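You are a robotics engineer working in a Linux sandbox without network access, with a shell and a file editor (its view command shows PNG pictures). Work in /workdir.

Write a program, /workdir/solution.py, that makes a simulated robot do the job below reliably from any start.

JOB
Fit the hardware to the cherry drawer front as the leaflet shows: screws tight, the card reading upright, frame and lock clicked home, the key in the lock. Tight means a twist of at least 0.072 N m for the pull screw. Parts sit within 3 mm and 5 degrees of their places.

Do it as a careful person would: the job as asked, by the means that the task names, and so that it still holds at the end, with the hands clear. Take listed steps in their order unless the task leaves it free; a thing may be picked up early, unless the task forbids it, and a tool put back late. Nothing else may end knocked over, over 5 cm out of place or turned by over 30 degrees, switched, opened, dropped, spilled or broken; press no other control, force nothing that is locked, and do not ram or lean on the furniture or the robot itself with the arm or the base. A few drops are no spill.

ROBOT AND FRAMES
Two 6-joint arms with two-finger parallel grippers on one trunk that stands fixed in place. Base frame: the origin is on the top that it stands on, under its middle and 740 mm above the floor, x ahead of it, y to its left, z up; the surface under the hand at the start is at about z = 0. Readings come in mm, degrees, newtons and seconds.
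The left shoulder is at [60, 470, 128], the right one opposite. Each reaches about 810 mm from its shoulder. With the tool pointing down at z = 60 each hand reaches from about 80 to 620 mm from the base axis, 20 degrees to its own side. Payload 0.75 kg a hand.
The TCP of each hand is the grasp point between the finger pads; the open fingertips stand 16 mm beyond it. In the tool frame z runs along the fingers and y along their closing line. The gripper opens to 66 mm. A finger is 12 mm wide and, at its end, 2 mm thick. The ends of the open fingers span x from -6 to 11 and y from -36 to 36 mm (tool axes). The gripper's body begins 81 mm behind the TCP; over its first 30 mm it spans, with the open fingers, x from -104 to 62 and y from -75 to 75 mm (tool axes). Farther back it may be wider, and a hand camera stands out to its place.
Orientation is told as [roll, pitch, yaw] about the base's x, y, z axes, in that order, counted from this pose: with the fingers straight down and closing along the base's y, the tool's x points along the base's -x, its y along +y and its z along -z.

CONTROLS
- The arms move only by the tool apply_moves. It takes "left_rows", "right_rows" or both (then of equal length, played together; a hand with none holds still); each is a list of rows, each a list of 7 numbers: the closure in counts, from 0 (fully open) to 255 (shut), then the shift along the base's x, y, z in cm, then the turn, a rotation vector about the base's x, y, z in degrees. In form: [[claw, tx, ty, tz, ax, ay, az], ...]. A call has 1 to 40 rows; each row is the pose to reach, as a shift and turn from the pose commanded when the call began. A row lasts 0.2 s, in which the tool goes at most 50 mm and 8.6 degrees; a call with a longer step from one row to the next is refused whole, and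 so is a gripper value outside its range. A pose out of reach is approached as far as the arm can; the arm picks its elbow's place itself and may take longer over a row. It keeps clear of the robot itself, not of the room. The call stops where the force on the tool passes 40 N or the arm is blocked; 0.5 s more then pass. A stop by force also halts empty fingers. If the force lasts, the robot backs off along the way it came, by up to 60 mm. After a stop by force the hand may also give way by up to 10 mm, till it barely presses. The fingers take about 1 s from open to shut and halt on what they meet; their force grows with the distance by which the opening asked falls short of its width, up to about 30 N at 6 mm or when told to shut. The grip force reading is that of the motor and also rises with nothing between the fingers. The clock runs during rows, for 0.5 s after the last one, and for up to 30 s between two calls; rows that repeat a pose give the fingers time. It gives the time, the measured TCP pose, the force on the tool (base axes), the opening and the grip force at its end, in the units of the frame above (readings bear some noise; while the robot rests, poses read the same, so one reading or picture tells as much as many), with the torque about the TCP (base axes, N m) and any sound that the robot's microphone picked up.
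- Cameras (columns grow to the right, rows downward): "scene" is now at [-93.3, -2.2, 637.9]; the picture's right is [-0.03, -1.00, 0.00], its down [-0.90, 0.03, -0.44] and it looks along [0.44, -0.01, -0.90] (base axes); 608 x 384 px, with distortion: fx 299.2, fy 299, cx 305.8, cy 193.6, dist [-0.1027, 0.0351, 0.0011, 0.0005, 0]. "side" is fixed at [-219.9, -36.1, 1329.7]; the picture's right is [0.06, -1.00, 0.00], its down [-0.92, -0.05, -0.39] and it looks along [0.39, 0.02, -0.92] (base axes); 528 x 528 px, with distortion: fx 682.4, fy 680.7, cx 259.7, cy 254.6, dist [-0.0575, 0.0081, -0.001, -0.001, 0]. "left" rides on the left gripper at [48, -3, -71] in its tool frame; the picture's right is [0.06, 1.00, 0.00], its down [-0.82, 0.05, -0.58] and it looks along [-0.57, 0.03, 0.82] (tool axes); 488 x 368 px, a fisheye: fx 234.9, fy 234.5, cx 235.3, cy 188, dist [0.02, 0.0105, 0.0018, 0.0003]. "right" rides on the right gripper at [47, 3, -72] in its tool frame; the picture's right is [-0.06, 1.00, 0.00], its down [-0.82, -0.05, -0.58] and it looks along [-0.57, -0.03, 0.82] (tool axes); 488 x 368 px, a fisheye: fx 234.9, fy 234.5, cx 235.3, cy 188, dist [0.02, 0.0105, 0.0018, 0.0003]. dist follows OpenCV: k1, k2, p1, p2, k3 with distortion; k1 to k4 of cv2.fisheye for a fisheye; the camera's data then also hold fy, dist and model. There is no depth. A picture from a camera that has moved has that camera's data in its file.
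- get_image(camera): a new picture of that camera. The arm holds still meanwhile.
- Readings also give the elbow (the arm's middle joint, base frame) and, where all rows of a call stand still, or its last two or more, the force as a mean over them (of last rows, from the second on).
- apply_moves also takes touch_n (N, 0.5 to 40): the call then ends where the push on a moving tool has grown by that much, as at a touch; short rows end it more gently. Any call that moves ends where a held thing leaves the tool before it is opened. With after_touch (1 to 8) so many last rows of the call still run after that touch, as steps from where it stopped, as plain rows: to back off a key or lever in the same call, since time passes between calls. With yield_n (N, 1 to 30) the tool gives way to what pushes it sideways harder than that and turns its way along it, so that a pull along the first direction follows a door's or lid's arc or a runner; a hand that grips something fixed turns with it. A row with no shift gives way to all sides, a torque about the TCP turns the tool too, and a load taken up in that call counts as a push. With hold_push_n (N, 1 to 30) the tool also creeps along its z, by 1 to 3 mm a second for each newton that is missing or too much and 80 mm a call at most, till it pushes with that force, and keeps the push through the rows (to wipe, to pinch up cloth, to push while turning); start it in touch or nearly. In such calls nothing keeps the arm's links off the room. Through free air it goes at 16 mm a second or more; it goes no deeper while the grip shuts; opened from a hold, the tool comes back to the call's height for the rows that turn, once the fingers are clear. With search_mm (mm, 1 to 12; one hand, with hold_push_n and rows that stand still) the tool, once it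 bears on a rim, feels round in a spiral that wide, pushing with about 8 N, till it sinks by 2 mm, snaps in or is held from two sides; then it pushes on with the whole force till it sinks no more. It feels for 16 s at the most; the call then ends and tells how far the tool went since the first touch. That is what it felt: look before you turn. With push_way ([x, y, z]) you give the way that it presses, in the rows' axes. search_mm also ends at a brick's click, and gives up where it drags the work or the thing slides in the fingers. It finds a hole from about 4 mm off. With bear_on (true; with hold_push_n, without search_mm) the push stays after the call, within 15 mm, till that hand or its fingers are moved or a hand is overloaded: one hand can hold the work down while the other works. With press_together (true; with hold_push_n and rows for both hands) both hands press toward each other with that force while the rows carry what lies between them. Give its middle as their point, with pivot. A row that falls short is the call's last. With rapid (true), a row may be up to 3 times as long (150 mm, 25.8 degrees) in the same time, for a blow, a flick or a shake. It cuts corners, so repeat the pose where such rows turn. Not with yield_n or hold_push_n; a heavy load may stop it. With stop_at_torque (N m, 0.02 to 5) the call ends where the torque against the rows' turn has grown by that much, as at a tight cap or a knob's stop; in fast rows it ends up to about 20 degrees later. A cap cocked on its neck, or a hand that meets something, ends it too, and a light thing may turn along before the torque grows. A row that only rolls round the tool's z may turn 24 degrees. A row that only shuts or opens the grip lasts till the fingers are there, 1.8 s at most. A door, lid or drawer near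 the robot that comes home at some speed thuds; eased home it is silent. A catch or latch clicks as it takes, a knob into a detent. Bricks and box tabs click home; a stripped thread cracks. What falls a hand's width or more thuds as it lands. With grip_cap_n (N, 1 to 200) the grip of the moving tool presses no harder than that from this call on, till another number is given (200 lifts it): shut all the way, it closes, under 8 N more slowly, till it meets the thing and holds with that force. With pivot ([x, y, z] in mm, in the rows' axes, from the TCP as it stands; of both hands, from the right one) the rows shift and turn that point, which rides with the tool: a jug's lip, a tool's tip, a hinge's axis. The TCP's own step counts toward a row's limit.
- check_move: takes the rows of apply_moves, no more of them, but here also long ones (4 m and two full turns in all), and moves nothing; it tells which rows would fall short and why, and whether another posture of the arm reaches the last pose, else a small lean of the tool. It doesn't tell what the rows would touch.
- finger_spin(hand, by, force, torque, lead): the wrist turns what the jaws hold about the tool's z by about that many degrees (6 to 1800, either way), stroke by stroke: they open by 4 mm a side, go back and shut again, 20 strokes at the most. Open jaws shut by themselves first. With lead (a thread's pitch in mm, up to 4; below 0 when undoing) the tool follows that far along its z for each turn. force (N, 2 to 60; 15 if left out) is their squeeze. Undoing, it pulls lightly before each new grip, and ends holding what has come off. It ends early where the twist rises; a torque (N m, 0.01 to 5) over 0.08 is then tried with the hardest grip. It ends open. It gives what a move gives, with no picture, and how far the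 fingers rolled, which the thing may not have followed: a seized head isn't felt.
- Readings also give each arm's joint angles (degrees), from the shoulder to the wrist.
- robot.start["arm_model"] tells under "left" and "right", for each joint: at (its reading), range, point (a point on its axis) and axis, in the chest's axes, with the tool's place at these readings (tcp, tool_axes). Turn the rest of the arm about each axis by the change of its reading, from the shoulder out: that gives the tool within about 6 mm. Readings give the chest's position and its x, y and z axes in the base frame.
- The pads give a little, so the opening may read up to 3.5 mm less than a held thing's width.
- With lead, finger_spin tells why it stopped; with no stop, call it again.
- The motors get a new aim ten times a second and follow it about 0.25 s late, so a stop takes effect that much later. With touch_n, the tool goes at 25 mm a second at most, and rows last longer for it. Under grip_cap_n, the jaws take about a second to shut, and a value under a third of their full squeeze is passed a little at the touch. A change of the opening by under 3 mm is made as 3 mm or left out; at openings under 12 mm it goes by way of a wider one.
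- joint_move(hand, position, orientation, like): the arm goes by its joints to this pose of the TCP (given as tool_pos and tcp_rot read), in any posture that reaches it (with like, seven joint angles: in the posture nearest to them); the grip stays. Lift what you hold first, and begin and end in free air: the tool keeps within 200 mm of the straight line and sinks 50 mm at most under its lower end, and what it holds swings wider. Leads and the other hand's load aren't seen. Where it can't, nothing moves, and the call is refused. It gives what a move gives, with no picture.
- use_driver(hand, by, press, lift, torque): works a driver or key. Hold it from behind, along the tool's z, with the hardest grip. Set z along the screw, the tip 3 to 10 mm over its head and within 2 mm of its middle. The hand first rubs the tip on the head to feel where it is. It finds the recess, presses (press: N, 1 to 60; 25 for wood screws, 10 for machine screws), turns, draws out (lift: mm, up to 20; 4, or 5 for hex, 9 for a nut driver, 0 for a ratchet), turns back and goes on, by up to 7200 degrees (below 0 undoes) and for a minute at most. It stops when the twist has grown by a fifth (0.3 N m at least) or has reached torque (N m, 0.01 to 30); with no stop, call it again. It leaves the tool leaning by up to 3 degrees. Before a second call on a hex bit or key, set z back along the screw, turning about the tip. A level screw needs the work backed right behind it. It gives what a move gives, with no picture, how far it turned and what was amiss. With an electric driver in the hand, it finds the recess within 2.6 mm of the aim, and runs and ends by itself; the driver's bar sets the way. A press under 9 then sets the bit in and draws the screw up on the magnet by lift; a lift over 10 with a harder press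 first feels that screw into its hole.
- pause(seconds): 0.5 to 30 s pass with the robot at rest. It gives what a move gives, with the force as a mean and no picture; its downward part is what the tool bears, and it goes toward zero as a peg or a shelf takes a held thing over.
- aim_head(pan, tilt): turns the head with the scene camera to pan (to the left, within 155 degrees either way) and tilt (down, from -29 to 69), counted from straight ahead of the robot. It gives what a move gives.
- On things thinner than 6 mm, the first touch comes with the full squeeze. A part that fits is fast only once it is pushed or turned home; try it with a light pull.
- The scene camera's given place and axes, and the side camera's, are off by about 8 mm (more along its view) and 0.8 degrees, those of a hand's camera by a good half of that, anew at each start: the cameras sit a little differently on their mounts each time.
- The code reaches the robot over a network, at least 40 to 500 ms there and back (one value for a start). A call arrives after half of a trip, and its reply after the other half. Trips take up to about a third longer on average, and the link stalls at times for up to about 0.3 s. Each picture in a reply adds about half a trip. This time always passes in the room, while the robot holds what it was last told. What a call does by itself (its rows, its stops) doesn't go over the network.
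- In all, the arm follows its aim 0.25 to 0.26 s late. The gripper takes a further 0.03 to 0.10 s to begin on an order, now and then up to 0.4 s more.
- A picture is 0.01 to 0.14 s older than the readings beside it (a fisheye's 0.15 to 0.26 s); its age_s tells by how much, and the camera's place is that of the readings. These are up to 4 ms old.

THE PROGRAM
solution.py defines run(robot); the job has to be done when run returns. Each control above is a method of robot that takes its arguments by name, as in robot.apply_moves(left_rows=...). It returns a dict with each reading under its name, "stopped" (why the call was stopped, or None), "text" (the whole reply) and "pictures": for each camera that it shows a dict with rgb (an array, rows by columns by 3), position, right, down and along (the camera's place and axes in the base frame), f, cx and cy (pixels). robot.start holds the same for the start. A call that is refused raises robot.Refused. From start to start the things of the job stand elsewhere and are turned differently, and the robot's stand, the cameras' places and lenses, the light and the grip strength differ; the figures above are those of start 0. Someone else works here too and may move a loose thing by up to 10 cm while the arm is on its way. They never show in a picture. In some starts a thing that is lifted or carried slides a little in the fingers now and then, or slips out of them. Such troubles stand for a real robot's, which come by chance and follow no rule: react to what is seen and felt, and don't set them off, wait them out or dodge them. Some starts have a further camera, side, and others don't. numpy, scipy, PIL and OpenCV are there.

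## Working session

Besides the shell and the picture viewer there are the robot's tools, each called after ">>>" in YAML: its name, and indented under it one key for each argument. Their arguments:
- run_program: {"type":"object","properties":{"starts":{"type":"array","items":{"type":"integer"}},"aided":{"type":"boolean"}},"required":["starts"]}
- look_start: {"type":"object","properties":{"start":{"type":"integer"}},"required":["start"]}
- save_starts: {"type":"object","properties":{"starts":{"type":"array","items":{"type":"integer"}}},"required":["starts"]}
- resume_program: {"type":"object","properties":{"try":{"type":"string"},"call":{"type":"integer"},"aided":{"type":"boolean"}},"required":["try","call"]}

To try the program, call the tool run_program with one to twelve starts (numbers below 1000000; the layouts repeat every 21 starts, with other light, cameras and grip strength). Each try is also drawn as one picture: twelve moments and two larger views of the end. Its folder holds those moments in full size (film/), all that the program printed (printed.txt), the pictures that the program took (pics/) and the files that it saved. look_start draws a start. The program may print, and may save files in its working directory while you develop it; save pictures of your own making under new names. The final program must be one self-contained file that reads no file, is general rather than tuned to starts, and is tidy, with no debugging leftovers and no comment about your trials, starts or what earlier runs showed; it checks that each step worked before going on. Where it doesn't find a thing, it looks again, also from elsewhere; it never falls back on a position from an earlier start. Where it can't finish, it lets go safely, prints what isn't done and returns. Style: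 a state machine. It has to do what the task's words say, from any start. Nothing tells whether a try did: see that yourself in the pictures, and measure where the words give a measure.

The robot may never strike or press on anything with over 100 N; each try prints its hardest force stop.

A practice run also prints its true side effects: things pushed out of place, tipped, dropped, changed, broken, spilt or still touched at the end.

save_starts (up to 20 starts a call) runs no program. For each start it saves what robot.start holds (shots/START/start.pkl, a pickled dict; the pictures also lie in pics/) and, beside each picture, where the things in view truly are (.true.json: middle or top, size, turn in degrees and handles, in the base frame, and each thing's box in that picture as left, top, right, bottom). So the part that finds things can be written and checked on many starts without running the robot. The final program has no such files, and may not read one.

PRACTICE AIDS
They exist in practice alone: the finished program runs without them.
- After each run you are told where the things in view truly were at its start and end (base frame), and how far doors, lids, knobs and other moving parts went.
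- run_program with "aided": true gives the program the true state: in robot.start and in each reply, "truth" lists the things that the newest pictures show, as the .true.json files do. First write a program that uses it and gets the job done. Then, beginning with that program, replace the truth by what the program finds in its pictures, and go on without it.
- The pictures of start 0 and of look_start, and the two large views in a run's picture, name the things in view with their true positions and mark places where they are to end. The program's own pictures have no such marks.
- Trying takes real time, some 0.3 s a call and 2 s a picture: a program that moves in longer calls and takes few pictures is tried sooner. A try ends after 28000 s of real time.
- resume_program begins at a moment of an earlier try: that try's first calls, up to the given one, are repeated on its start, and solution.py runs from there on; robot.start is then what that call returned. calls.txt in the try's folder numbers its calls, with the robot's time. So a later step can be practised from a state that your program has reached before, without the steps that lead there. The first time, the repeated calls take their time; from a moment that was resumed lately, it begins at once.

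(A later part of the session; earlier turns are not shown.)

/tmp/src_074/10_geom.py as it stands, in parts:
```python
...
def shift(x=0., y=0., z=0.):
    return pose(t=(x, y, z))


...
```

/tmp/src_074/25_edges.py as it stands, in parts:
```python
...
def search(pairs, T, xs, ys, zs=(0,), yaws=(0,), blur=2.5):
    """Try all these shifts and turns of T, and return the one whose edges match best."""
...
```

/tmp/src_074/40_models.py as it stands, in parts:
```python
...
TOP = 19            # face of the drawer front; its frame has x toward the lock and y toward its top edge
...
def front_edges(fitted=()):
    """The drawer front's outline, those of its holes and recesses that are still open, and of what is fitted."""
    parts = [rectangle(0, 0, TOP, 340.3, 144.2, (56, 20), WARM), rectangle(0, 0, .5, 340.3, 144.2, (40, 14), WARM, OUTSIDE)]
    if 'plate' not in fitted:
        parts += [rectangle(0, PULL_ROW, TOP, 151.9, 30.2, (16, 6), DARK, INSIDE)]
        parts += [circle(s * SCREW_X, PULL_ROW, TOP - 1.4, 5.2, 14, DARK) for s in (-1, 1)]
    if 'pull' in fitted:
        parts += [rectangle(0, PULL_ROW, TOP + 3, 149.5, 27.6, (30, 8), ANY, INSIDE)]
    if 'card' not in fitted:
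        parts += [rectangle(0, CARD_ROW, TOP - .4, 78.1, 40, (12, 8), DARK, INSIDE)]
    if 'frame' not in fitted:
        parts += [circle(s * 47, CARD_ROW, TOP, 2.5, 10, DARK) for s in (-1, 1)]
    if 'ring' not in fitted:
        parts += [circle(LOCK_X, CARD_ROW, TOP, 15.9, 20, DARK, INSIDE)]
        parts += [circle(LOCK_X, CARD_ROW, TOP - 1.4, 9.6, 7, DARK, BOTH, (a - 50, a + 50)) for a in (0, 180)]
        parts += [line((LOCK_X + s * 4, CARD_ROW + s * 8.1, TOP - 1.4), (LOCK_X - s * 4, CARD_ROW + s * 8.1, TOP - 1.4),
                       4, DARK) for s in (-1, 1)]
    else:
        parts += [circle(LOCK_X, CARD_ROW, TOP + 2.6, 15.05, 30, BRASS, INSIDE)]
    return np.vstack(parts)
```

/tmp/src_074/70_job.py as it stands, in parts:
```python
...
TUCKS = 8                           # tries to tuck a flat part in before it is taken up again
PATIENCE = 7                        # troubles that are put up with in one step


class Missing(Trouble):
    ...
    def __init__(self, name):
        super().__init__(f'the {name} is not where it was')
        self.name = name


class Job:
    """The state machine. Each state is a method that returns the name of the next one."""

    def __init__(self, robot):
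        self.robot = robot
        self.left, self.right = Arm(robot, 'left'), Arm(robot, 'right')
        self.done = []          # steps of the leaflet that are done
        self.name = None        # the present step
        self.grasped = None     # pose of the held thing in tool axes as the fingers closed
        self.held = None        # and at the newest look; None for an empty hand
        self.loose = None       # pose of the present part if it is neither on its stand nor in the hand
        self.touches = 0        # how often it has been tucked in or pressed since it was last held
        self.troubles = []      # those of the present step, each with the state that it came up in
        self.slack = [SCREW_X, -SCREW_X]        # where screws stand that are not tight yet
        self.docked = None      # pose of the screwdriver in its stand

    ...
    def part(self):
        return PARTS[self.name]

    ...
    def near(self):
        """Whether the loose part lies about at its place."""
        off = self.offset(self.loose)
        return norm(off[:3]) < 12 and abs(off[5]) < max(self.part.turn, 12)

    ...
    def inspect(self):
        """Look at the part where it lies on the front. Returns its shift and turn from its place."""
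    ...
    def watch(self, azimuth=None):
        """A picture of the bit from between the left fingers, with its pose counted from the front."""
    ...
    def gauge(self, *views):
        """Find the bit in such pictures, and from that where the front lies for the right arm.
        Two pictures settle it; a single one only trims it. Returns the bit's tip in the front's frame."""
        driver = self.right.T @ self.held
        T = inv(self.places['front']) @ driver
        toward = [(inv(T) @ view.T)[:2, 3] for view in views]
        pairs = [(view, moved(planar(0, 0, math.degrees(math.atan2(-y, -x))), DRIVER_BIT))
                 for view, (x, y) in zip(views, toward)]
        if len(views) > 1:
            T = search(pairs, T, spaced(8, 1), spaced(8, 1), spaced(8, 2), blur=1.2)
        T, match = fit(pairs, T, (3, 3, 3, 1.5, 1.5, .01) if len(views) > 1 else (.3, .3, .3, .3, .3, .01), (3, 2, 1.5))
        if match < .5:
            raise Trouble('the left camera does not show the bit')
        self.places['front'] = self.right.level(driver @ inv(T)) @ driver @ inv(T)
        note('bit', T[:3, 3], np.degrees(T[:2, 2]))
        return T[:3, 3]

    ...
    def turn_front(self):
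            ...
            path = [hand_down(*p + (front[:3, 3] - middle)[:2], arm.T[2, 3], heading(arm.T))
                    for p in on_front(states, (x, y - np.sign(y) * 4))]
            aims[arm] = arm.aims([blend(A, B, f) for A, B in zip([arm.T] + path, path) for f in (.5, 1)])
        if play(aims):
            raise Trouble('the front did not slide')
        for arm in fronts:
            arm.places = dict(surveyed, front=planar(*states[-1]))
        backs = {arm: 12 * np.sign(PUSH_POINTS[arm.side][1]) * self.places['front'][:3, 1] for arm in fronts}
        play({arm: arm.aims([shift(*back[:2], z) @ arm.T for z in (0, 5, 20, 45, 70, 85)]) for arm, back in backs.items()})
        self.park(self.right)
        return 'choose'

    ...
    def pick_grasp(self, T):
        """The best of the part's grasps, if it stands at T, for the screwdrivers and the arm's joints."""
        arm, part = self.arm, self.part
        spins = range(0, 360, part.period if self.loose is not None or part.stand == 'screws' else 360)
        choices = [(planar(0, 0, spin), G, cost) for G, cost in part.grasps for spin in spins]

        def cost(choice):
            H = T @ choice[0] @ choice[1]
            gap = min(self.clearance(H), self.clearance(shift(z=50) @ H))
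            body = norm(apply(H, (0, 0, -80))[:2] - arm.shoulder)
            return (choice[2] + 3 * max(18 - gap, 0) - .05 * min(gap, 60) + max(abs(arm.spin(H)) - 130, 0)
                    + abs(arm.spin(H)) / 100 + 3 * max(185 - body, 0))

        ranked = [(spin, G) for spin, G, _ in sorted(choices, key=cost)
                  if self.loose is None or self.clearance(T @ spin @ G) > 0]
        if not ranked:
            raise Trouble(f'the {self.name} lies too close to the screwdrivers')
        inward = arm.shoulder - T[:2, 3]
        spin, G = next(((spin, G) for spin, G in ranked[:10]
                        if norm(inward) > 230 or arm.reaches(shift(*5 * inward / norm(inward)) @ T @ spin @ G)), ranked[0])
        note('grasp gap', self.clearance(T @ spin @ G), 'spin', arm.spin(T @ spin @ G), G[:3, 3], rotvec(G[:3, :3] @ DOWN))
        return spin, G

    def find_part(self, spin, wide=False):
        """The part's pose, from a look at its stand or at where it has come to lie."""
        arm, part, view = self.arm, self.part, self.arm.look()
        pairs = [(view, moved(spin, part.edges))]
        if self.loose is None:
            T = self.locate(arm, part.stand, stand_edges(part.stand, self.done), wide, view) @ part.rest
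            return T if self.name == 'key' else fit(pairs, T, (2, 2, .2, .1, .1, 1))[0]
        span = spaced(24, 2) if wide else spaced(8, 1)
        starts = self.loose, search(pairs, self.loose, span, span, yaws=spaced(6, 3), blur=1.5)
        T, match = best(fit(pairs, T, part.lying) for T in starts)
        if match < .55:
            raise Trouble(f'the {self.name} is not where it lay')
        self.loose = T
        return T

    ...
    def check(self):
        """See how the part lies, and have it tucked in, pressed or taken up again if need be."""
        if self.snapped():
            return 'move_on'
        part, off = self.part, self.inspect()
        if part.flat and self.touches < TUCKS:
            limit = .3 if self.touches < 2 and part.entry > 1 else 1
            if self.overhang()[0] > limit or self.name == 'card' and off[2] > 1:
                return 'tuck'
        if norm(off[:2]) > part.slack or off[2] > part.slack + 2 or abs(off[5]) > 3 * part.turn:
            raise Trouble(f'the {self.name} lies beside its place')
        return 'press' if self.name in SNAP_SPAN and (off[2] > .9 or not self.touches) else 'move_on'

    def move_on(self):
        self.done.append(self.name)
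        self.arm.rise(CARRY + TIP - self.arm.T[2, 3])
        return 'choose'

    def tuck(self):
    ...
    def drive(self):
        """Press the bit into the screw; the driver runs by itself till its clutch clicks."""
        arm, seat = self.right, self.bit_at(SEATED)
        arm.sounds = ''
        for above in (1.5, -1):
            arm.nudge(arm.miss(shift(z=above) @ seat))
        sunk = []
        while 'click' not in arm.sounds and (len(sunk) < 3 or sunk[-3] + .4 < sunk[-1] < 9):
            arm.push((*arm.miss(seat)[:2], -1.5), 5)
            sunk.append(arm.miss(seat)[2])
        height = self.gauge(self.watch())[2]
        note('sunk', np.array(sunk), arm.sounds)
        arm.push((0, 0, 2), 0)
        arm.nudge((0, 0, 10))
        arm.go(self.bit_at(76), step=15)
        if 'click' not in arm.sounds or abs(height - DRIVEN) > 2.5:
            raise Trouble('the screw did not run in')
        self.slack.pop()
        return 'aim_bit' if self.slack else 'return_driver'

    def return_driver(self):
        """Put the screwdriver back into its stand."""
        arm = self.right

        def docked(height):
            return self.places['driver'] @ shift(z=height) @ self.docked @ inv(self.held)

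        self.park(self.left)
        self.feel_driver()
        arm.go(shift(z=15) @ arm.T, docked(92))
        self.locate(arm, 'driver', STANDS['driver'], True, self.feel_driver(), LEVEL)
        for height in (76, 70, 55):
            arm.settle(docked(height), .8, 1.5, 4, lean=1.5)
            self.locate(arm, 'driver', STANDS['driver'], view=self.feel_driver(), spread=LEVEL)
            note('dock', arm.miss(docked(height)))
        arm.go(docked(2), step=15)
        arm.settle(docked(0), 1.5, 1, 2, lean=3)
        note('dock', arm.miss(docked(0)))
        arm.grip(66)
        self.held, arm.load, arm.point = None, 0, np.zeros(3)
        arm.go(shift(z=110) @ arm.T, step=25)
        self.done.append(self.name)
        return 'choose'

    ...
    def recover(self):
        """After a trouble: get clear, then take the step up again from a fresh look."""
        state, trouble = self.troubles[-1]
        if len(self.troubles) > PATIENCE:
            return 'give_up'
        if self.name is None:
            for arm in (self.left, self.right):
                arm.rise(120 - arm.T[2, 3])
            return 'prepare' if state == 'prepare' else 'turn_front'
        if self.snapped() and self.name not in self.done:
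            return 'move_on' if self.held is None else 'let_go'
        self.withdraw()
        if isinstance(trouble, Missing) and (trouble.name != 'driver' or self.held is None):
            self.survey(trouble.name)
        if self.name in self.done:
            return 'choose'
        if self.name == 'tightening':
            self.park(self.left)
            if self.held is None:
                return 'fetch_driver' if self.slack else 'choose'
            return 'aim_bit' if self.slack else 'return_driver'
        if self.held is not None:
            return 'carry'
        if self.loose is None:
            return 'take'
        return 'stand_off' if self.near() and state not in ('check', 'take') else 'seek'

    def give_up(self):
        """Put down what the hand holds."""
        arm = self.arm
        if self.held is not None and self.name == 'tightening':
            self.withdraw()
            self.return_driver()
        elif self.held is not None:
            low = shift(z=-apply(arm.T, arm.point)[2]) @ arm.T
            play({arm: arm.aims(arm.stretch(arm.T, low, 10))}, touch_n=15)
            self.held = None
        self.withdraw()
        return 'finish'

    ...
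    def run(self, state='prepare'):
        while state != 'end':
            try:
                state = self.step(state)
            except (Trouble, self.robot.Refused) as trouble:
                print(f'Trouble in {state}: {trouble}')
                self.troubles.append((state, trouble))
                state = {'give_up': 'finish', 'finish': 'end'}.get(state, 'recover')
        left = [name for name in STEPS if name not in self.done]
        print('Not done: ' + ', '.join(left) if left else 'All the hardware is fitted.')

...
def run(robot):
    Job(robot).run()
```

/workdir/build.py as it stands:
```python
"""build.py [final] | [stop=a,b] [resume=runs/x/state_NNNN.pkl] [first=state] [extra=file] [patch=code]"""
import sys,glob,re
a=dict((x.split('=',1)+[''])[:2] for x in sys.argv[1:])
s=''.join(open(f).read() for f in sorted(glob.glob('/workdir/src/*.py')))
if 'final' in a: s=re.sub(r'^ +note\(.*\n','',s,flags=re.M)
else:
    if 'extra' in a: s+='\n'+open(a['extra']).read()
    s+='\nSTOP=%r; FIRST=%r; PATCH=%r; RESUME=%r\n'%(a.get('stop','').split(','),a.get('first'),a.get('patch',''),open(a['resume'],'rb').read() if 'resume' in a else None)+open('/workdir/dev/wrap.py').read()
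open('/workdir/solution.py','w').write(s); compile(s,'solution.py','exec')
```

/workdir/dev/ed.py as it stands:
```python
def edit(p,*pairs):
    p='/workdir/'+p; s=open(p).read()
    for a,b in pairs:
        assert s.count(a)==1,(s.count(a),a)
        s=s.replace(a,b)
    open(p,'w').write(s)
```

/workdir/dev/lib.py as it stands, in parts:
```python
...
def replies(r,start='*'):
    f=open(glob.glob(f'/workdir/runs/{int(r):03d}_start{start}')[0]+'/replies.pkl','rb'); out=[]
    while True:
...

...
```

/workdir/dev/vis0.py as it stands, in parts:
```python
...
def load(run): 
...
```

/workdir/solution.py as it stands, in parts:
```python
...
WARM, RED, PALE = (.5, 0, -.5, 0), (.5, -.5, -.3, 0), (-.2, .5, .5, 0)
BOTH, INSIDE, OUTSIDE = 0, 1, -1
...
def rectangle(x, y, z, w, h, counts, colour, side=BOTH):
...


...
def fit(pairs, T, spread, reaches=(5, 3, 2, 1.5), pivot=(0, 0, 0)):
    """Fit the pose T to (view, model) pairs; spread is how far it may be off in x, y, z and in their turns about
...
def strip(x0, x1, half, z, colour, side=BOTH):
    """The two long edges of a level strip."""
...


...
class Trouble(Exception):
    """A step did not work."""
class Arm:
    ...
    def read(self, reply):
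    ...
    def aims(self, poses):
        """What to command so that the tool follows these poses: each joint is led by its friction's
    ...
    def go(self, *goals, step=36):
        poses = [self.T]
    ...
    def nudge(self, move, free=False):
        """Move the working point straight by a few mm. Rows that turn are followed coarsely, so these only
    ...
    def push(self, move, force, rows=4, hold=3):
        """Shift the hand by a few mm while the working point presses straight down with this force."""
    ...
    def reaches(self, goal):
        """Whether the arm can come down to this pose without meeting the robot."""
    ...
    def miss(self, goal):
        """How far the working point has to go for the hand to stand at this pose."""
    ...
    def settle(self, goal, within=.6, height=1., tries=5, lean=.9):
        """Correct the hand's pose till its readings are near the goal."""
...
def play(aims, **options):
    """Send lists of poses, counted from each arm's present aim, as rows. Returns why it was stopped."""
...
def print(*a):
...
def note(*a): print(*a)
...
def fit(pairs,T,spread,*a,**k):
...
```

```bash
cd /workdir && python3 - <<'EOF'
exec(open('dev/ed.py').read())
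edit('src/70_job.py',
("""PATIENCE = 7                        # troubles that are put up with in one step
""",
"""PATIENCE = 7                        # troubles that are put up with in one step
TIGHT, WRIST_FRICTION = .072, .1    # N m: the twist that a screw has to bear, and what the reading may add to it
"""),
("""        self.name = name


class Job:""",
"""        self.name = name


class Astray(Trouble):
    \"\"\"A part shows on the front, but not quite at its place.\"\"\"


class Job:"""),
("""        if norm(off[:2]) > part.slack or off[2] > part.slack + 2 or abs(off[5]) > 3 * part.turn:
            raise Trouble(f'the {self.name} lies beside its place')
""",
"""        if norm(off[:2]) > part.slack or off[2] > part.slack + 2 or abs(off[5]) > max(3 * part.turn, 2):
            raise Astray(f'the {self.name} lies beside its place')
"""),
("""        arm.sounds = ''
        for above in (1.5, -1):
            arm.nudge(arm.miss(shift(z=above) @ seat))
        sunk = []
        while 'click' not in arm.sounds and (len(sunk) < 3 or sunk[-3] + .4 < sunk[-1] < 9):
            arm.push((*arm.miss(seat)[:2], -1.5), 5)
            sunk.append(arm.miss(seat)[2])
        height = self.gauge(self.watch())[2]
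        note('sunk', np.array(sunk), arm.sounds)
""",
"""        arm.sounds, sunk, twists = '', [], []
        for above in (1.5, -1):
            arm.nudge(arm.miss(shift(z=above) @ seat))
            twists.append(arm.reply['right_moment'][2])
        while 'click' not in arm.sounds and (len(sunk) < 3 or sunk[-3] + .4 < sunk[-1] < 9):
            arm.push((*arm.miss(seat)[:2], -1.5), 5)
            sunk.append(arm.miss(seat)[2])
            twists.append(arm.reply['right_moment'][2])
        height = self.gauge(self.watch())[2]
        note('sunk', np.array(sunk), arm.sounds, np.array(twists))
"""),
("""            raise Trouble('the screw did not run in')
""",
"""            raise Trouble('the screw did not run in')
        if max(twists) < TIGHT + WRIST_FRICTION:
            raise Trouble('the screw was not felt to tighten')
"""),
("""        arm.go(docked(2), step=15)
        arm.settle(docked(0), 1.5, 1, 2, lean=3)
""",
"""        # Pressed to the bottom of its hole it would start to run.
        arm.go(docked(3), step=15)
        arm.settle(docked(1), 1.5, 1.5, 1, lean=3)
"""),
("""        self.done.append(self.name)
        return 'choose'

    def withdraw""",
"""        if not self.slack:
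            self.done.append(self.name)
        return 'choose'

    def withdraw"""),
("""        if len(self.troubles) > PATIENCE:
            return 'give_up'
        if self.name is None:""",
"""        if self.name is None:"""),
("""        if self.loose is None:
            return 'take'
        return 'stand_off' if self.near() and state not in ('check', 'take') else 'seek'
""",
"""        # One look can mislead, so a part is taken up again only when a second check has failed.
        if self.loose is None or state == 'check' and [s for s, _ in self.troubles].count('check') % 2 == 0:
            return 'take'
        lost = state in ('check', 'take') and not isinstance(trouble, Astray)
        return 'seek' if lost or not self.near() else 'stand_off'
"""),
("""                state = {'give_up': 'finish', 'finish': 'end'}.get(state, 'recover')
""",
"""                if state == 'finish':
                    state = 'end'
                elif len(self.troubles) <= PATIENCE:
                    state = 'recover'
                else:
                    state = 'give_up' if len(self.troubles) <= PATIENCE + 3 else 'finish'
"""),
("""        if self.held is not None and self.name == 'tightening':
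            self.withdraw()
            self.return_driver()
        elif self.held is not None:
""",
"""        self.withdraw()
        if self.held is not None and self.name == 'tightening':
            self.return_driver()
        elif self.held is not None:
"""),
("""            self.held = None
        self.withdraw()
        return 'finish'
""",
"""            self.held = None
            self.withdraw()
        return 'finish'
"""),
("""        play({arm: arm.aims([shift(*back[:2], z) @ arm.T for z in (0, 5, 20, 45, 70, 85)]) for arm, back in backs.items()})
""",
"""        play({arm: arm.aims([shift(*back[:2], z) @ arm.T for z in (0, 5, 20, 45, 70, 85)])
              for arm, back in backs.items()})
"""),
("""        spin, G = next(((spin, G) for spin, G in ranked[:10]
                        if norm(inward) > 230 or arm.reaches(shift(*5 * inward / norm(inward)) @ T @ spin @ G)), ranked[0])
""",
"""        closer = shift(*5 * inward / norm(inward)) @ T
        spin, G = next(((spin, G) for spin, G in ranked[:10] if norm(inward) > 230 or arm.reaches(closer @ spin @ G)),
                       ranked[0])
"""),
("""        T, match = fit(pairs, T, (3, 3, 3, 1.5, 1.5, .01) if len(views) > 1 else (.3, .3, .3, .3, .3, .01), (3, 2, 1.5))
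""",
"""        spread = (3, 3, 3, 1.5, 1.5, .01) if len(views) > 1 else (.3, .3, .3, .3, .3, .01)
        T, match = fit(pairs, T, spread, (3, 2, 1.5))
"""),
)
edit('src/40_models.py',
("""    parts = [rectangle(0, 0, TOP, 340.3, 144.2, (56, 20), WARM), rectangle(0, 0, .5, 340.3, 144.2, (40, 14), WARM, OUTSIDE)]
""",
"""    parts = [rectangle(0, 0, TOP, 340.3, 144.2, (56, 20), WARM),
             rectangle(0, 0, .5, 340.3, 144.2, (40, 14), WARM, OUTSIDE)]
"""))
EOF
python3 build.py final; awk 'length>120{print FILENAME": "FNR": "length}' solution.py; python3 -m pyflakes solution.py 2>&1 | head; head -5 src/10_geom.py; python3 - <<'EOF'
import re,collections
s=open('/workdir/solution.py').read()
names=re.findall(r'def (\w+)',s)+re.findall(r'^([A-Z_, ]+) =',s,flags=re.M)
for g in names:
    for n in g.split(','):
        n=n.strip()
        if len(re.findall(r'\b'+n+r'\b',s))<2: print('unused',n)
EOF
```

```text
python3.13: No module named pyflakes
import math
from dataclasses import dataclass

import cv2
import numpy as np
unused __post_init__
```

```bash
cd /workdir && python3 - <<'EOF'
exec(open('dev/ed.py').read())
edit('src/10_geom.py',
("""import math
""",
'''"""Fit the hardware to the cherry drawer front, in the leaflet's order.

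The head camera finds the front and the stands, and both hands swing the front round till each arm reaches the
places that it serves. Each part is then picked up, measured in the hand, brought over its place under the hand's
camera, set in and checked. The electric screwdriver tightens the screws and goes back into its stand.

Poses are 4 x 4 matrices in mm, angles are in degrees.
"""
import math
'''))
EOF
cat > /tmp/astray.py <<'EOF'
_chk=Job.check; CNT={}
def _c(j):
    CNT[j.name]=CNT.get(j.name,0)+1
    if j.name in('pull','near screw') and CNT[j.name]<=2:
        j.inspect(); raise Astray('forced')
    return _chk(j)
Job.check=_c
EOF
grep "=== " runs/074_start75/log.txt | sed -n 10,20p
```

```text
=== move_on plate after call 73 t=132.0
=== choose plate after call 74 t=133.9
=== take pull after call 74 t=133.9
=== lift pull after call 85 t=150.0
=== carry pull after call 90 t=156.5
=== insert pull after call 94 t=164.2
=== let_go pull after call 112 t=186.2
=== check pull after call 115 t=191.2
=== move_on pull after call 116 t=191.2
=== choose pull after call 117 t=193.1
=== take near screw after call 118 t=198.5
```

```bash
cd /workdir && python3 build.py stop="take:card" resume=runs/074_start75/state_0115.pkl extra=/tmp/astray.py
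```

```text
(no output)
```

>>> resume_program:
  try: "074_start75"
  call: 115
  aided: true

```text
start 75: the program ran to its end; ended at 619 s after 290 calls; force stops 0; side effects: none; picture: runs/075_start75/film.png
truly, at the start (base frame, mm): cherry drawer front middle [239.0, -56.0, 10.0], turned -85.0 degrees; pull backplate middle [195.0, 247.0, 26.0], turned -94.0 degrees; drawer pull middle [310.0, 238.0, 31.0], turned -94.0 degrees; label card middle [293.0, -418.0, 31.0], turned -56.0 degrees; lock ring middle [136.0, 252.0, 26.0], turned -94.0 degrees; drawer key middle [132.0, 192.0, 25.0], turned -94.0 degrees; pull screw middle [267.0, -302.0, 32.0], turned -95.0 degrees; pull screw middle [307.0, -305.0, 32.0], turned -95.0 degrees; card frame middle [255.0, 243.0, 16.0], turned -94.0 degrees; drawer lock middle [140.0, 311.0, 16.0], turned -94.0 degrees; electric cross screwdriver middle [418.0, -221.0, 159.0], turned -60.0 degrees; way bar (green end pushed in: it drives in; red: o middle [414.0, -224.0, 108.0], slid to 5.0 (shut -5.0, open 5.0); electric cross screwdriver shaft middle [419.0, -221.0, 55.0], turned to -0.0 degrees (shut 0.0, open 360.0); hardware board middle [220.0, 245.0, 14.0], turned -94.0 degrees; cross screwdriver middle [461.0, -293.0, 101.0], turned -60.0 degrees; tool block middle [440.0, -257.0, 35.0], turned -60.0 degrees
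truly, at the end (base frame, mm): cherry drawer front middle [256.0, -7.0, 10.0], turned 0.0 degrees; pull backplate middle [256.0, -41.0, 20.0], turned 0.0 degrees; drawer pull middle [255.0, -41.0, 36.0], turned 0.0 degrees; label card middle [293.0, -418.0, 31.0], turned -56.0 degrees; lock ring middle [136.0, 252.0, 26.0], turned -94.0 degrees; drawer key middle [132.0, 192.0, 25.0], turned -94.0 degrees; pull screw middle [196.0, -41.0, 19.0], turned -3.0 degrees; pull screw middle [316.0, -41.0, 19.0], turned 114.0 degrees; card frame middle [255.0, 243.0, 16.0], turned -94.0 degrees; drawer lock middle [140.0, 311.0, 16.0], turned -94.0 degrees; electric cross screwdriver middle [417.0, -222.0, 159.0], turned -44.0 degrees; way bar (green end pushed in: it drives in; red: o middle [414.0, -225.0, 108.0], slid to 5.0 (shut -5.0, open 5.0); cross screwdriver middle [461.0, -293.0, 101.0], turned -60.0 degrees; electric cross screwdriver shaft middle [419.0, -221.0, 55.0], turned to -4886.7 degrees (shut 0.0, open 360.0); tool block middle [440.0, -257.0, 35.0], turned -60.0 degrees; screw block middle [284.0, -303.0, 15.0], turned -95.0 degrees
truly, parts that move: way bar (green end pushed in: it drives in; red: o slides from -5 (shut) to 5 (open) mm: 5 at the start, 5 to 5 on the way, 5 at the end; electric cross screwdriver shaft turns from 0 (shut) to 360 (open) degrees: -0 at the start, -4886.7 to -0 on the way, -4886.7 at the end
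118 Trouble in check: forced
122 Trouble in check: forced
218 Trouble in check: forced
222 Trouble in check: forced
243 Trouble in take: the near screw is not where it lay
257 Trouble in seek: the near screw is nowhere to be seen
405 Not done: card, frame, ring, lock, key
```

```bash
cd /workdir && python3 dev/lg.py 75 part='return_driver|choose tight' all=1 w=200 | tail -32; cat > /tmp/dy.py <<'EOF'
import pickle,sys
R=[]
try:
    f=open(sys.argv[1]+'/replies.pkl','rb')
    while 1: R.append(pickle.load(f))
except Exception: pass
for n,k,kw,o in R:
    if int(sys.argv[2])<=n<=int(sys.argv[3]):
        t=[(t['name'][-6:],t['centre'],t.get('yaw'),t.get('tilt'),t.get('angle'),t.get('value')) for t in o.get('truth') or [] if isinstance(t,dict) and t['name'].startswith('electric')]
        print(n,k[:5],o.get('right_tcp_rot'),o.get('right_tool_pos'),t)
EOF
python3 /tmp/dy.py runs/075_start75 385 405;  python3 /tmp/dy.py runs/074_start73 272 292
```

```text
##### /075_start75
=== return_driver tightening @387 t=585.9
388 594.4 mv [] l [239.1 467.7 282.0] [1.2 -1.1 0.1] F[2.2 -2.4 -7.8] w66.0 g0.2
389 595.2 mv [] l [239.3 468.1 282.1] [1.2 -1.1 0.1] F[1.0 -2.5 -3.0] w66.0 g0.1
 389:.92 390:.95 391:.92> driver [ 5.2 0.4 162.4] 0.9
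391 599.3 mv [] r [424.6 -219.8 257.3] [-1.7 -3.8 31.1] F[14.0 9.9 5.5] w41.6 g30.1
 392:.94 393:.92 394:.94> driver [ 5.2 0.3 162.4] 0.9
 395:.85393 601.1 mv [] r [423.1 -219.4 246.3] [-1.7 -3.0 31.2] F[-0.4 0.2 -1.6] w41.6 g29.7
394 603.0 mv [] r [422.5 -219.7 243.3] [-1.7 -2.7 31.2] F[4.7 1.8 -0.1] w41.6 g29.6
 396:.94 397:.92 398:.94> driver [ 5.1 0.4 162.5] 0.9
 399:.83 400:.83> dock [-0.4 0.0 -0.7]
396 605.4 mv [] r [422.8 -219.6 235.5] [-1.7 -2.5 31.2] F[3.9 3.7 -0.8] w41.6 g29.6
 401:.94 402:.94 403:.95> driver [ 5.1 0.4 162.5] 0.9
 404:.85 405:.85> dock [-0.1 0.3 1.2]
398 607.1 mv [] r [422.9 -218.6 218.1] [-2.0 -2.5 30.8] F[6.9 5.5 0.0] w41.6 g30.2
399 609.0 mv [] r [422.9 -218.5 221.6] [-1.9 -2.6 30.8] F[1.1 -1.4 -4.2] w41.6 g29.7
400 610.6 mv [] r [422.8 -218.4 221.9] [-1.9 -2.6 30.8] F[-0.3 -1.0 -6.2] w41.6 g29.8
 406:.94 407:.95 408:.94> driver [ 5.2 0.4 162.3] 0.9
 409:.85 410:.85> dock [-0.4 -0.4 -0.2 ]
402 613.3 mv [] r [422.1 -219.2 169.7] [-2.0 -2.9 31.0] F[-6.8 -5.4 -10.6] w41.6 g29.6
403 615.0 mv [] r [422.2 -219.2 169.3] [-2.0 -2.9 31.0] F[9.0 8.9 5.9] w41.6 g30.2
> dock [-0.7 0.1 -2.6]
404 616.8 mv [] r [422.9 -218.5 169.1] [-1.9 -3.2 31.1] F[10.6 9.0 5.1] w65.5 g0.1
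405 619.3 mv [] r [422.8 -219.2 279.5] [-1.9 -3.2 31.1] F[-12.7 -6.9 -10.6] w65.5 g0.2
=== choose tightening @405 t=619.3
385 apply [-1.2, -1.4, 92.4] [318.0, -35.2, 191.7] [('driver', [317.0, -41.0, 182.0], 2.0, 1, None, None), (' shaft', [316.0, -40.0, 78.0], None, None, None, None)]
386 apply [-1.4, -1.6, 92.3] [317.5, -35.5, 202.4] [('driver', [317.0, -41.0, 192.0], 2.0, 1, None, None), (' shaft', [316.0, -40.0, 89.0], None, None, None, None)]
387 apply [-2.1, -0.8, 90.0] [316.6, -33.4, 237.7] [('driver', [316.0, -39.0, 228.0], 0.0, 1, None, None), (' shaft', [317.0, -40.0, 124.0], None, None, None, None)]
388 apply [-2.2, -0.9, 90.0] [316.3, -33.1, 238.8] [('driver', [316.0, -39.0, 229.0], 0.0, 1, None, None), (' shaft', [317.0, -40.0, 125.0], None, None, None, None)]
389 apply [-2.2, -0.9, 90.0] [316.3, -33.2, 238.8] [('driver', [316.0, -39.0, 229.0], 0.0, 1, None, None), (' shaft', [317.0, -40.0, 125.0], None, None, None, None)]
390 get_i None None [('driver', [316.0, -39.0, 229.0], 0.0, 1, None, None), (' shaft', [317.0, -40.0, 125.0], None, None, None, None)]
391 apply [-1.7, -3.8, 31.1] [424.6, -219.8, 257.3] [('driver', [421.0, -222.0, 247.0], -59.0, 2, None, None), (' shaft', [423.0, -220.0, 143.0], None, None, None, None)]
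392 get_i None None [('driver', [421.0, -222.0, 247.0], -59.0, 2, None, None), (' shaft', [423.0, -220.0, 143.0], None, None, None, None)]
393 apply [-1.7, -3.0, 31.2] [423.1, -219.4, 246.3] [('driver', [419.0, -222.0, 236.0], -59.0, 1, None, None), (' shaft', [420.0, -221.0, 132.0], None, None, None, None)]
394 apply [-1.7, -2.7, 31.2] [422.5, -219.7, 243.3] [('driver', [418.0, -222.0, 233.0], -59.0, 1, None, None), (' shaft', [419.0, -222.0, 129.0], None, None, None, None)]
395 get_i None None [('driver', [418.0, -222.0, 233.0], -59.0, 1, None, None), (' shaft', [419.0, -222.0, 129.0], None, None, None, None)]
396 apply [-1.7, -2.5, 31.2] [422.8, -219.6, 235.5] [('driver', [418.0, -222.0, 225.0], -59.0, 0, None, None), (' shaft', [419.0, -222.0, 121.0], None, None, None, None)]
397 get_i None None [('driver', [418.0, -222.0, 225.0], -59.0, 0, None, None), (' shaft', [419.0, -222.0, 121.0], None, None, None, None)]
398 apply [-2.0, -2.5, 30.8] [422.9, -218.6, 218.1] [('driver', [418.0, -221.0, 208.0], -60.0, 0, None, None), (' shaft', [419.0, -221.0, 104.0], None, None, None, None)]
399 apply [-1.9, -2.6, 30.8] [422.9, -218.5, 221.6] [('driver', [419.0, -221.0, 211.0], -60.0, 0, None, None), (' shaft', [419.0, -221.0, 107.0], None, None, None, None)]
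400 apply [-1.9, -2.6, 30.8] [422.8, -218.4, 221.9] [('driver', [418.0, -221.0, 211.0], -60.0, 0, None, None), (' shaft', [419.0, -221.0, 108.0], None, None, None, None)]
401 get_i None None [('driver', [418.0, -221.0, 211.0], -60.0, 0, None, None), (' shaft', [419.0, -221.0, 108.0], None, None, None, None)]
402 apply [-2.0, -2.9, 31.0] [422.1, -219.2, 169.7] [('driver', [418.0, -222.0, 159.0], -60.0, 1, None, None), (' shaft', [419.0, -221.0, 55.0], None, None, None, None)]
403 apply [-2.0, -2.9, 31.0] [422.2, -219.2, 169.3] [('driver', [418.0, -222.0, 159.0], -60.0, 1, None, None), (' shaft', [419.0, -221.0, 55.0], None, None, None, None)]
404 apply [-1.9, -3.2, 31.1] [422.9, -218.5, 169.1] [('driver', [417.0, -222.0, 159.0], -44.0, 1, None, None), (' shaft', [419.0, -221.0, 55.0], None, None, None, None)]
405 apply [-1.9, -3.2, 31.1] [422.8, -219.2, 279.5] [('driver', [417.0, -222.0, 159.0], -44.0, 1, None, None), (' shaft', [419.0, -221.0, 55.0], None, None, None, None)]
272 apply [-0.9, -2.8, 5.0] [401.2, -261.7, 220.9] [('driver', [396.0, -263.0, 212.0], -88.0, 1, None, None), (' shaft', [397.0, -262.0, 108.0], None, None, None, None)]
273 get_i None None [('driver', [396.0, -263.0, 212.0], -88.0, 1, None, None), (' shaft', [397.0, -262.0, 108.0], None, None, None, None)]
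274 apply [-1.2, -3.1, 5.6] [401.1, -259.9, 167.7] [('driver', [396.0, -261.0, 159.0], -88.0, 1, None, None), (' shaft', [397.0, -261.0, 55.0], None, None, None, None)]
275 apply [-1.2, -3.1, 5.6] [401.2, -259.9, 167.8] [('driver', [396.0, -261.0, 159.0], -88.0, 0, None, None), (' shaft', [397.0, -261.0, 55.0], None, None, None, None)]
276 apply [-0.9, -3.4, 5.7] [402.7, -260.4, 167.6] [('driver', [397.0, -261.0, 159.0], -88.0, 0, None, None), (' shaft', [397.0, -261.0, 55.0], None, None, None, None)]
277 apply [-0.7, -3.4, 5.7] [403.2, -260.3, 167.5] [('driver', [398.0, -263.0, 159.0], -73.0, 1, None, None), (' shaft', [397.0, -262.0, 55.0], None, None, None, None)]
278 apply [-1.1, -3.4, 5.4] [402.5, -261.3, 276.8] [('driver', [398.0, -263.0, 159.0], -73.0, 1, None, None), (' shaft', [397.0, -262.0, 55.0], None, None, None, None)]
279 check None None [('driver', [398.0, -263.0, 159.0], -73.0, 1, None, None), (' shaft', [397.0, -262.0, 55.0], None, None, None, None)]
280 apply [-1.3, 1.1, 90.2] [224.5, -383.2, 119.3] [('driver', [398.0, -263.0, 159.0], -73.0, 1, None, None), (' shaft', [397.0, -262.0, 55.0], None, None, None, None)]
281 get_i None None [('driver', [398.0, -263.0, 159.0], -73.0, 1, None, None), (' shaft', [397.0, -262.0, 55.0], None, None, None, None)]
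282 check None None [('driver', [398.0, -263.0, 159.0], -73.0, 1, None, None), (' shaft', [397.0, -262.0, 55.0], None, None, None, None)]
283 apply [-1.7, 0.8, 93.6] [230.9, -397.5, 81.7] [(' shaft', [397.0, -262.0, 55.0], None, None, None, None), ('driver', [398.0, -263.0, 159.0], -73.0, 1, None, None)]
284 get_i None None [(' shaft', [397.0, -262.0, 55.0], None, None, None, None), ('driver', [398.0, -263.0, 159.0], -73.0, 1, None, None)]
285 apply [-2.1, 0.8, 93.1] [228.7, -397.2, 54.8] [(' shaft', [397.0, -262.0, 55.0], None, None, None, None), ('driver', [398.0, -263.0, 159.0], -73.0, 1, None, None)]
286 get_i None None [(' shaft', [397.0, -262.0, 55.0], None, None, None, None), ('driver', [398.0, -263.0, 159.0], -73.0, 1, None, None)]
287 apply [-1.9, 0.9, 93.2] [230.7, -396.7, 44.2] [(' shaft', [397.0, -262.0, 55.0], None, None, None, None), ('driver', [398.0, -263.0, 159.0], -73.0, 1, None, None)]
288 apply [-1.5, 1.0, 93.2] [229.3, -397.9, 44.4] [(' shaft', [397.0, -262.0, 55.0], None, None, None, None), ('driver', [398.0, -263.0, 159.0], -73.0, 1, None, None)]
289 apply [-1.5, 1.0, 93.3] [229.6, -397.1, 44.6] [(' shaft', [397.0, -262.0, 55.0], None, None, None, None), ('driver', [398.0, -263.0, 159.0], -73.0, 1, None, None)]
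290 apply [-2.4, 0.6, 93.2] [230.4, -397.0, 39.2] [(' shaft', [397.0, -262.0, 55.0], None, None, None, None), ('driver', [398.0, -263.0, 159.0], -73.0, 1, None, None)]
291 apply [-1.7, 1.3, 93.7] [227.8, -396.7, 39.1] [(' shaft', [397.0, -262.0, 55.0], None, None, None, None), ('driver', [398.0, -263.0, 159.0], -73.0, 1, None, None)]
292 apply [-1.8, 1.2, 93.7] [228.1, -396.6, 39.1] [(' shaft', [397.0, -262.0, 55.0], None, None, None, None), ('driver', [398.0, -263.0, 159.0], -73.0, 1, None, None)]
```

```bash
cd /workdir && cat > /tmp/dk.py <<'EOF'
import glob,re,pickle,numpy as np
for d in sorted(glob.glob('runs/06[1-7]_start*')+glob.glob('runs/07[14]_start*')):
    L=open(d+'/log.txt').read().split('\n')
    docks=[l for l in L if l.startswith('> dock ')]
    if len(docks)<4 or not L[0].startswith('=== prep'): continue
    R={}
    try:
        f=open(d+'/replies.pkl','rb')
        while 1:
            r=pickle.load(f); R[r[0]]=r
    except Exception: pass
    def tr(n): return next(((t['centre'][2],t['yaw']) for t in R[n][3].get('truth') or [] if isinstance(t,dict) and t['name']=='electric cross screwdriver'),(np.nan,np.nan))
    a=[int(re.search(r'call (\d+)',l)[1]) for l in L if l.startswith('=== return_driver')][-1]
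    b=min(x for x in [int(re.search(r'call (\d+)',l)[1]) for l in L if l.startswith('=== ')] if x>a)
    g=[int(re.search(r'call (\d+)',l)[1]) for l in L if l.startswith('=== aim_bit')][0]
    g=max(n for n in R if n<=g and R[n][2].get('grip_cap_n'))
    dr=[float(re.findall(r'-?\d+\.?\d*',l)[2]) for l in L if l.startswith('> driver')]
    z0=R[g][3]['right_tool_pos'][2]; z1=R[b-2][3]['right_tool_pos'][2]
    print(d[5:8],d[-2:],'drop',tr(b-2)[0]-159,'dyaw',tr(b)[1]-tr(b-2)[1],'miss',docks[-1].split()[-1].strip(']') or docks[-1].split()[-2],'hand dz %.1f slide %.1f => %.1f'%(z1-z0,dr[-1]-dr[0],z1-z0-(dr[-1]-dr[0])))
EOF
python3 /tmp/dk.py
```

```text
061 27 drop 0.0 dyaw 0.0 miss -0.76 hand dz 0.2 slide -0.3 => 0.5
061 28 drop 1.0 dyaw 0.0 miss -0.4 hand dz 0.4 slide -0.2 => 0.6
061 29 drop 0.0 dyaw 0.0 miss -1.18 hand dz -0.1 slide -0.4 => 0.3
061 30 drop 0.0 dyaw 0.0 miss -1.11 hand dz 0.1 slide -0.1 => 0.2
061 31 drop 2.0 dyaw -1.0 miss -0.34 hand dz 1.9 slide 0.0 => 1.9
061 32 drop 0.0 dyaw 0.0 miss -4.95 hand dz -0.1 slide -5.3 => 5.2
061 33 drop 1.0 dyaw 0.0 miss -0.51 hand dz 6.4 slide 5.3 => 1.1
061 34 drop 1.0 dyaw 0.0 miss -1.27 hand dz 0.7 slide -0.2 => 0.9
061 35 drop 0.0 dyaw 0.0 miss 0.78 hand dz -0.2 slide -0.2 => -0.0
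061 37 drop 3.0 dyaw 0.0 miss -1.8 hand dz 2.8 slide -0.1 => 2.9
061 38 drop 0.0 dyaw 0.0 miss 0.52 hand dz 0.1 slide -0.0 => 0.1
063 41 drop 1.0 dyaw 1.0 miss -0.93 hand dz 1.3 slide -0.2 => 1.5
063 42 drop 0.0 dyaw 0.0 miss 0.34 hand dz -0.1 slide -0.4 => 0.3
063 43 drop 0.0 dyaw 0.0 miss -0.1 hand dz -0.4 slide -0.7 => 0.3
063 44 drop 0.0 dyaw 14.0 miss 0.69 hand dz -0.5 slide 0.1 => -0.6
063 45 drop 1.0 dyaw 0.0 miss -0.7 hand dz 1.0 slide -0.1 => 1.1
063 46 drop 2.0 dyaw 0.0 miss -0.22 hand dz 0.9 slide 0.2 => 0.7
063 48 drop 1.0 dyaw -1.0 miss -1.09 hand dz 1.3 slide -0.2 => 1.5
063 49 drop 1.0 dyaw 0.0 miss -0.75 hand dz 0.7 slide -0.4 => 1.1
063 50 drop 0.0 dyaw 0.0 miss 0.21 hand dz -0.1 slide -0.6 => 0.5Traceback (most recent call last):
  File "/tmp/dk.py", line 3, in <module>
    L=open(d+'/log.txt').read().split('\n')
      ~~~~^^^^^^^^^^^^^^
FileNotFoundError: [Errno 2] No such file or directory: 'runs/064_start39/log.txt'
```

```bash
cd /workdir && sed -i "s/runs\/06\[1-7\]_start\*/runs\/067_start*/" /tmp/dk.py && python3 /tmp/dk.py
```

```text
067 39 drop 1.0 dyaw 0.0 miss -0.96 hand dz 1.1 slide -0.3 => 1.4
067 51 drop 0.0 dyaw 0.0 miss -0.44 hand dz 0.2 slide -0.5 => 0.7
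067 53 drop 0.0 dyaw 0.0 miss 0.47 hand dz 11.5 slide 11.7 => -0.2
067 54 drop 1.0 dyaw 0.0 miss -0.58 hand dz 0.9 slide -0.3 => 1.2
067 55 drop 0.0 dyaw 0.0 miss 0.43 hand dz 1.9 slide 2.0 => -0.1
067 56 drop 1.0 dyaw 0.0 miss -0.57 hand dz 1.1 slide 0.1 => 1.0
067 57 drop 0.0 dyaw -1.0 miss 0.61 hand dz -0.3 slide 0.1 => -0.4
067 58 drop 1.0 dyaw 0.0 miss -1.3 hand dz 1.4 slide -0.1 => 1.5
067 59 drop 0.0 dyaw 0.0 miss 0.58 hand dz -0.5 slide 0.0 => -0.5
067 60 drop 1.0 dyaw 0.0 miss -0.42 hand dz 0.9 slide -0.0 => 0.9
071 62 drop 0.0 dyaw 0.0 miss -0.24 hand dz 0.4 slide -0.2 => 0.6
071 63 drop 0.0 dyaw 0.0 miss -0.04 hand dz 0.2 slide -0.4 => 0.6
071 67 drop 0.0 dyaw 0.0 miss 0.69 hand dz -0.5 slide -0.4 => -0.1
071 69 drop 0.0 dyaw 0.0 miss 0.21 hand dz 0.0 slide -0.2 => 0.2
071 72 drop 0.0 dyaw 0.0 miss 0.13 hand dz 0.0 slide -0.3 => 0.3
074 73 drop 0.0 dyaw 15.0 miss -2.98 hand dz -0.1 slide -4.0 => 3.9
074 74 drop 0.0 dyaw 0.0 miss 0.12 hand dz -0.3 slide -0.7 => 0.4
074 75 drop 0.0 dyaw 0.0 miss -1.29 hand dz 0.1 slide -1.5 => 1.6
074 76 drop 1.0 dyaw 0.0 miss -0.72 hand dz 0.7 slide -0.1 => 0.8
074 77 drop 0.0 dyaw 0.0 miss 0.69 hand dz 3.7 slide 3.8 => -0.1
074 78 drop 1.0 dyaw 0.0 miss 0.04 hand dz 0.0 slide -0.3 => 0.3
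074 79 drop 1.0 dyaw 0.0 miss -0.81 hand dz 1.3 slide -0.4 => 1.7
074 80 drop 0.0 dyaw 0.0 miss 0.51 hand dz -0.7 slide -0.1 => -0.6
074 81 drop 0.0 dyaw 0.0 miss 0.37 hand dz 0.0 slide -0.2 => 0.2
074 82 drop 0.0 dyaw 0.0 miss -1.13 hand dz -0.1 slide -1.5 => 1.4
074 83 drop 0.0 dyaw 0.0 miss 0. hand dz -0.2 slide -0.6 => 0.4
074 84 drop 0.0 dyaw 0.0 miss -0.18 hand dz 3.6 slide 3.2 => 0.4
```

```bash
cd /workdir && python3 - <<'EOF'
exec(open('dev/ed.py').read())
edit('src/70_job.py',
("""        # Pressed to the bottom of its hole it would start to run.
        arm.go(docked(3), step=15)
        arm.settle(docked(1), 1.5, 1.5, 1, lean=3)
""",
"""        arm.go(docked(2), step=15)
        arm.settle(docked(0), 1.5, 1.5, 1, lean=3)
        # Still pressed to the bottom of its hole, it would run and swing round as the fingers open.
        arm.push((0, 0, 1), 0)
"""))
EOF
python3 build.py stop="take:card" resume=runs/075_start75/state_0387.pkl
```

```text
(no output)
```

>>> resume_program:
  try: "075_start75"
  call: 387
  aided: true

```text
start 75: the program ran to its end; ended at 625 s after 22 calls; force stops 0; side effects: none; picture: runs/076_start75/film.png
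truly, at the start (base frame, mm): cherry drawer front middle [239.0, -56.0, 10.0], turned -85.0 degrees; pull backplate middle [195.0, 247.0, 26.0], turned -94.0 degrees; drawer pull middle [310.0, 238.0, 31.0], turned -94.0 degrees; label card middle [293.0, -418.0, 31.0], turned -56.0 degrees; lock ring middle [136.0, 252.0, 26.0], turned -94.0 degrees; drawer key middle [132.0, 192.0, 25.0], turned -94.0 degrees; pull screw middle [267.0, -302.0, 32.0], turned -95.0 degrees; pull screw middle [307.0, -305.0, 32.0], turned -95.0 degrees; card frame middle [255.0, 243.0, 16.0], turned -94.0 degrees; drawer lock middle [140.0, 311.0, 16.0], turned -94.0 degrees; electric cross screwdriver middle [418.0, -221.0, 159.0], turned -60.0 degrees; way bar (green end pushed in: it drives in; red: o middle [414.0, -224.0, 108.0], slid to 5.0 (shut -5.0, open 5.0); electric cross screwdriver shaft middle [419.0, -221.0, 55.0], turned to -0.0 degrees (shut 0.0, open 360.0); hardware board middle [220.0, 245.0, 14.0], turned -94.0 degrees; cross screwdriver middle [461.0, -293.0, 101.0], turned -60.0 degrees; tool block middle [440.0, -257.0, 35.0], turned -60.0 degrees
truly, at the end (base frame, mm): cherry drawer front middle [256.0, -7.0, 10.0], turned 0.0 degrees; pull backplate middle [256.0, -41.0, 20.0], turned 0.0 degrees; drawer pull middle [255.0, -41.0, 36.0], turned 0.0 degrees; label card middle [293.0, -418.0, 31.0], turned -56.0 degrees; lock ring middle [136.0, 252.0, 26.0], turned -94.0 degrees; drawer key middle [132.0, 192.0, 25.0], turned -94.0 degrees; pull screw middle [196.0, -41.0, 19.0], turned -3.0 degrees; pull screw middle [316.0, -41.0, 19.0], turned 114.0 degrees; card frame middle [255.0, 243.0, 16.0], turned -94.0 degrees; drawer lock middle [140.0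, 311.0, 16.0], turned -94.0 degrees; electric cross screwdriver middle [417.0, -222.0, 159.0], turned -59.0 degrees; way bar (green end pushed in: it drives in; red: o middle [414.0, -224.0, 108.0], slid to 5.0 (shut -5.0, open 5.0); cross screwdriver middle [461.0, -293.0, 101.0], turned -60.0 degrees; tool block middle [440.0, -257.0, 35.0], turned -60.0 degrees; screw block middle [284.0, -303.0, 15.0], turned -95.0 degrees; hardware board middle [220.0, 245.0, 14.0], turned -94.0 degrees
truly, parts that move: way bar (green end pushed in: it drives in; red: o slides from -5 (shut) to 5 (open) mm: 5 at the start, 5 to 5 on the way, 5 at the end; electric cross screwdriver shaft turns from 0 (shut) to 360 (open) degrees: -0 at the start, -4843 to -0 on the way, -4843 at the end
409 Not done: card, frame, ring, lock, key
```

```bash
cd /workdir && python3 build.py final && cp solution.py /tmp/final_077.py && cp -r src /tmp/src_077 && grep -c "note(" solution.py
```

```text
0
```

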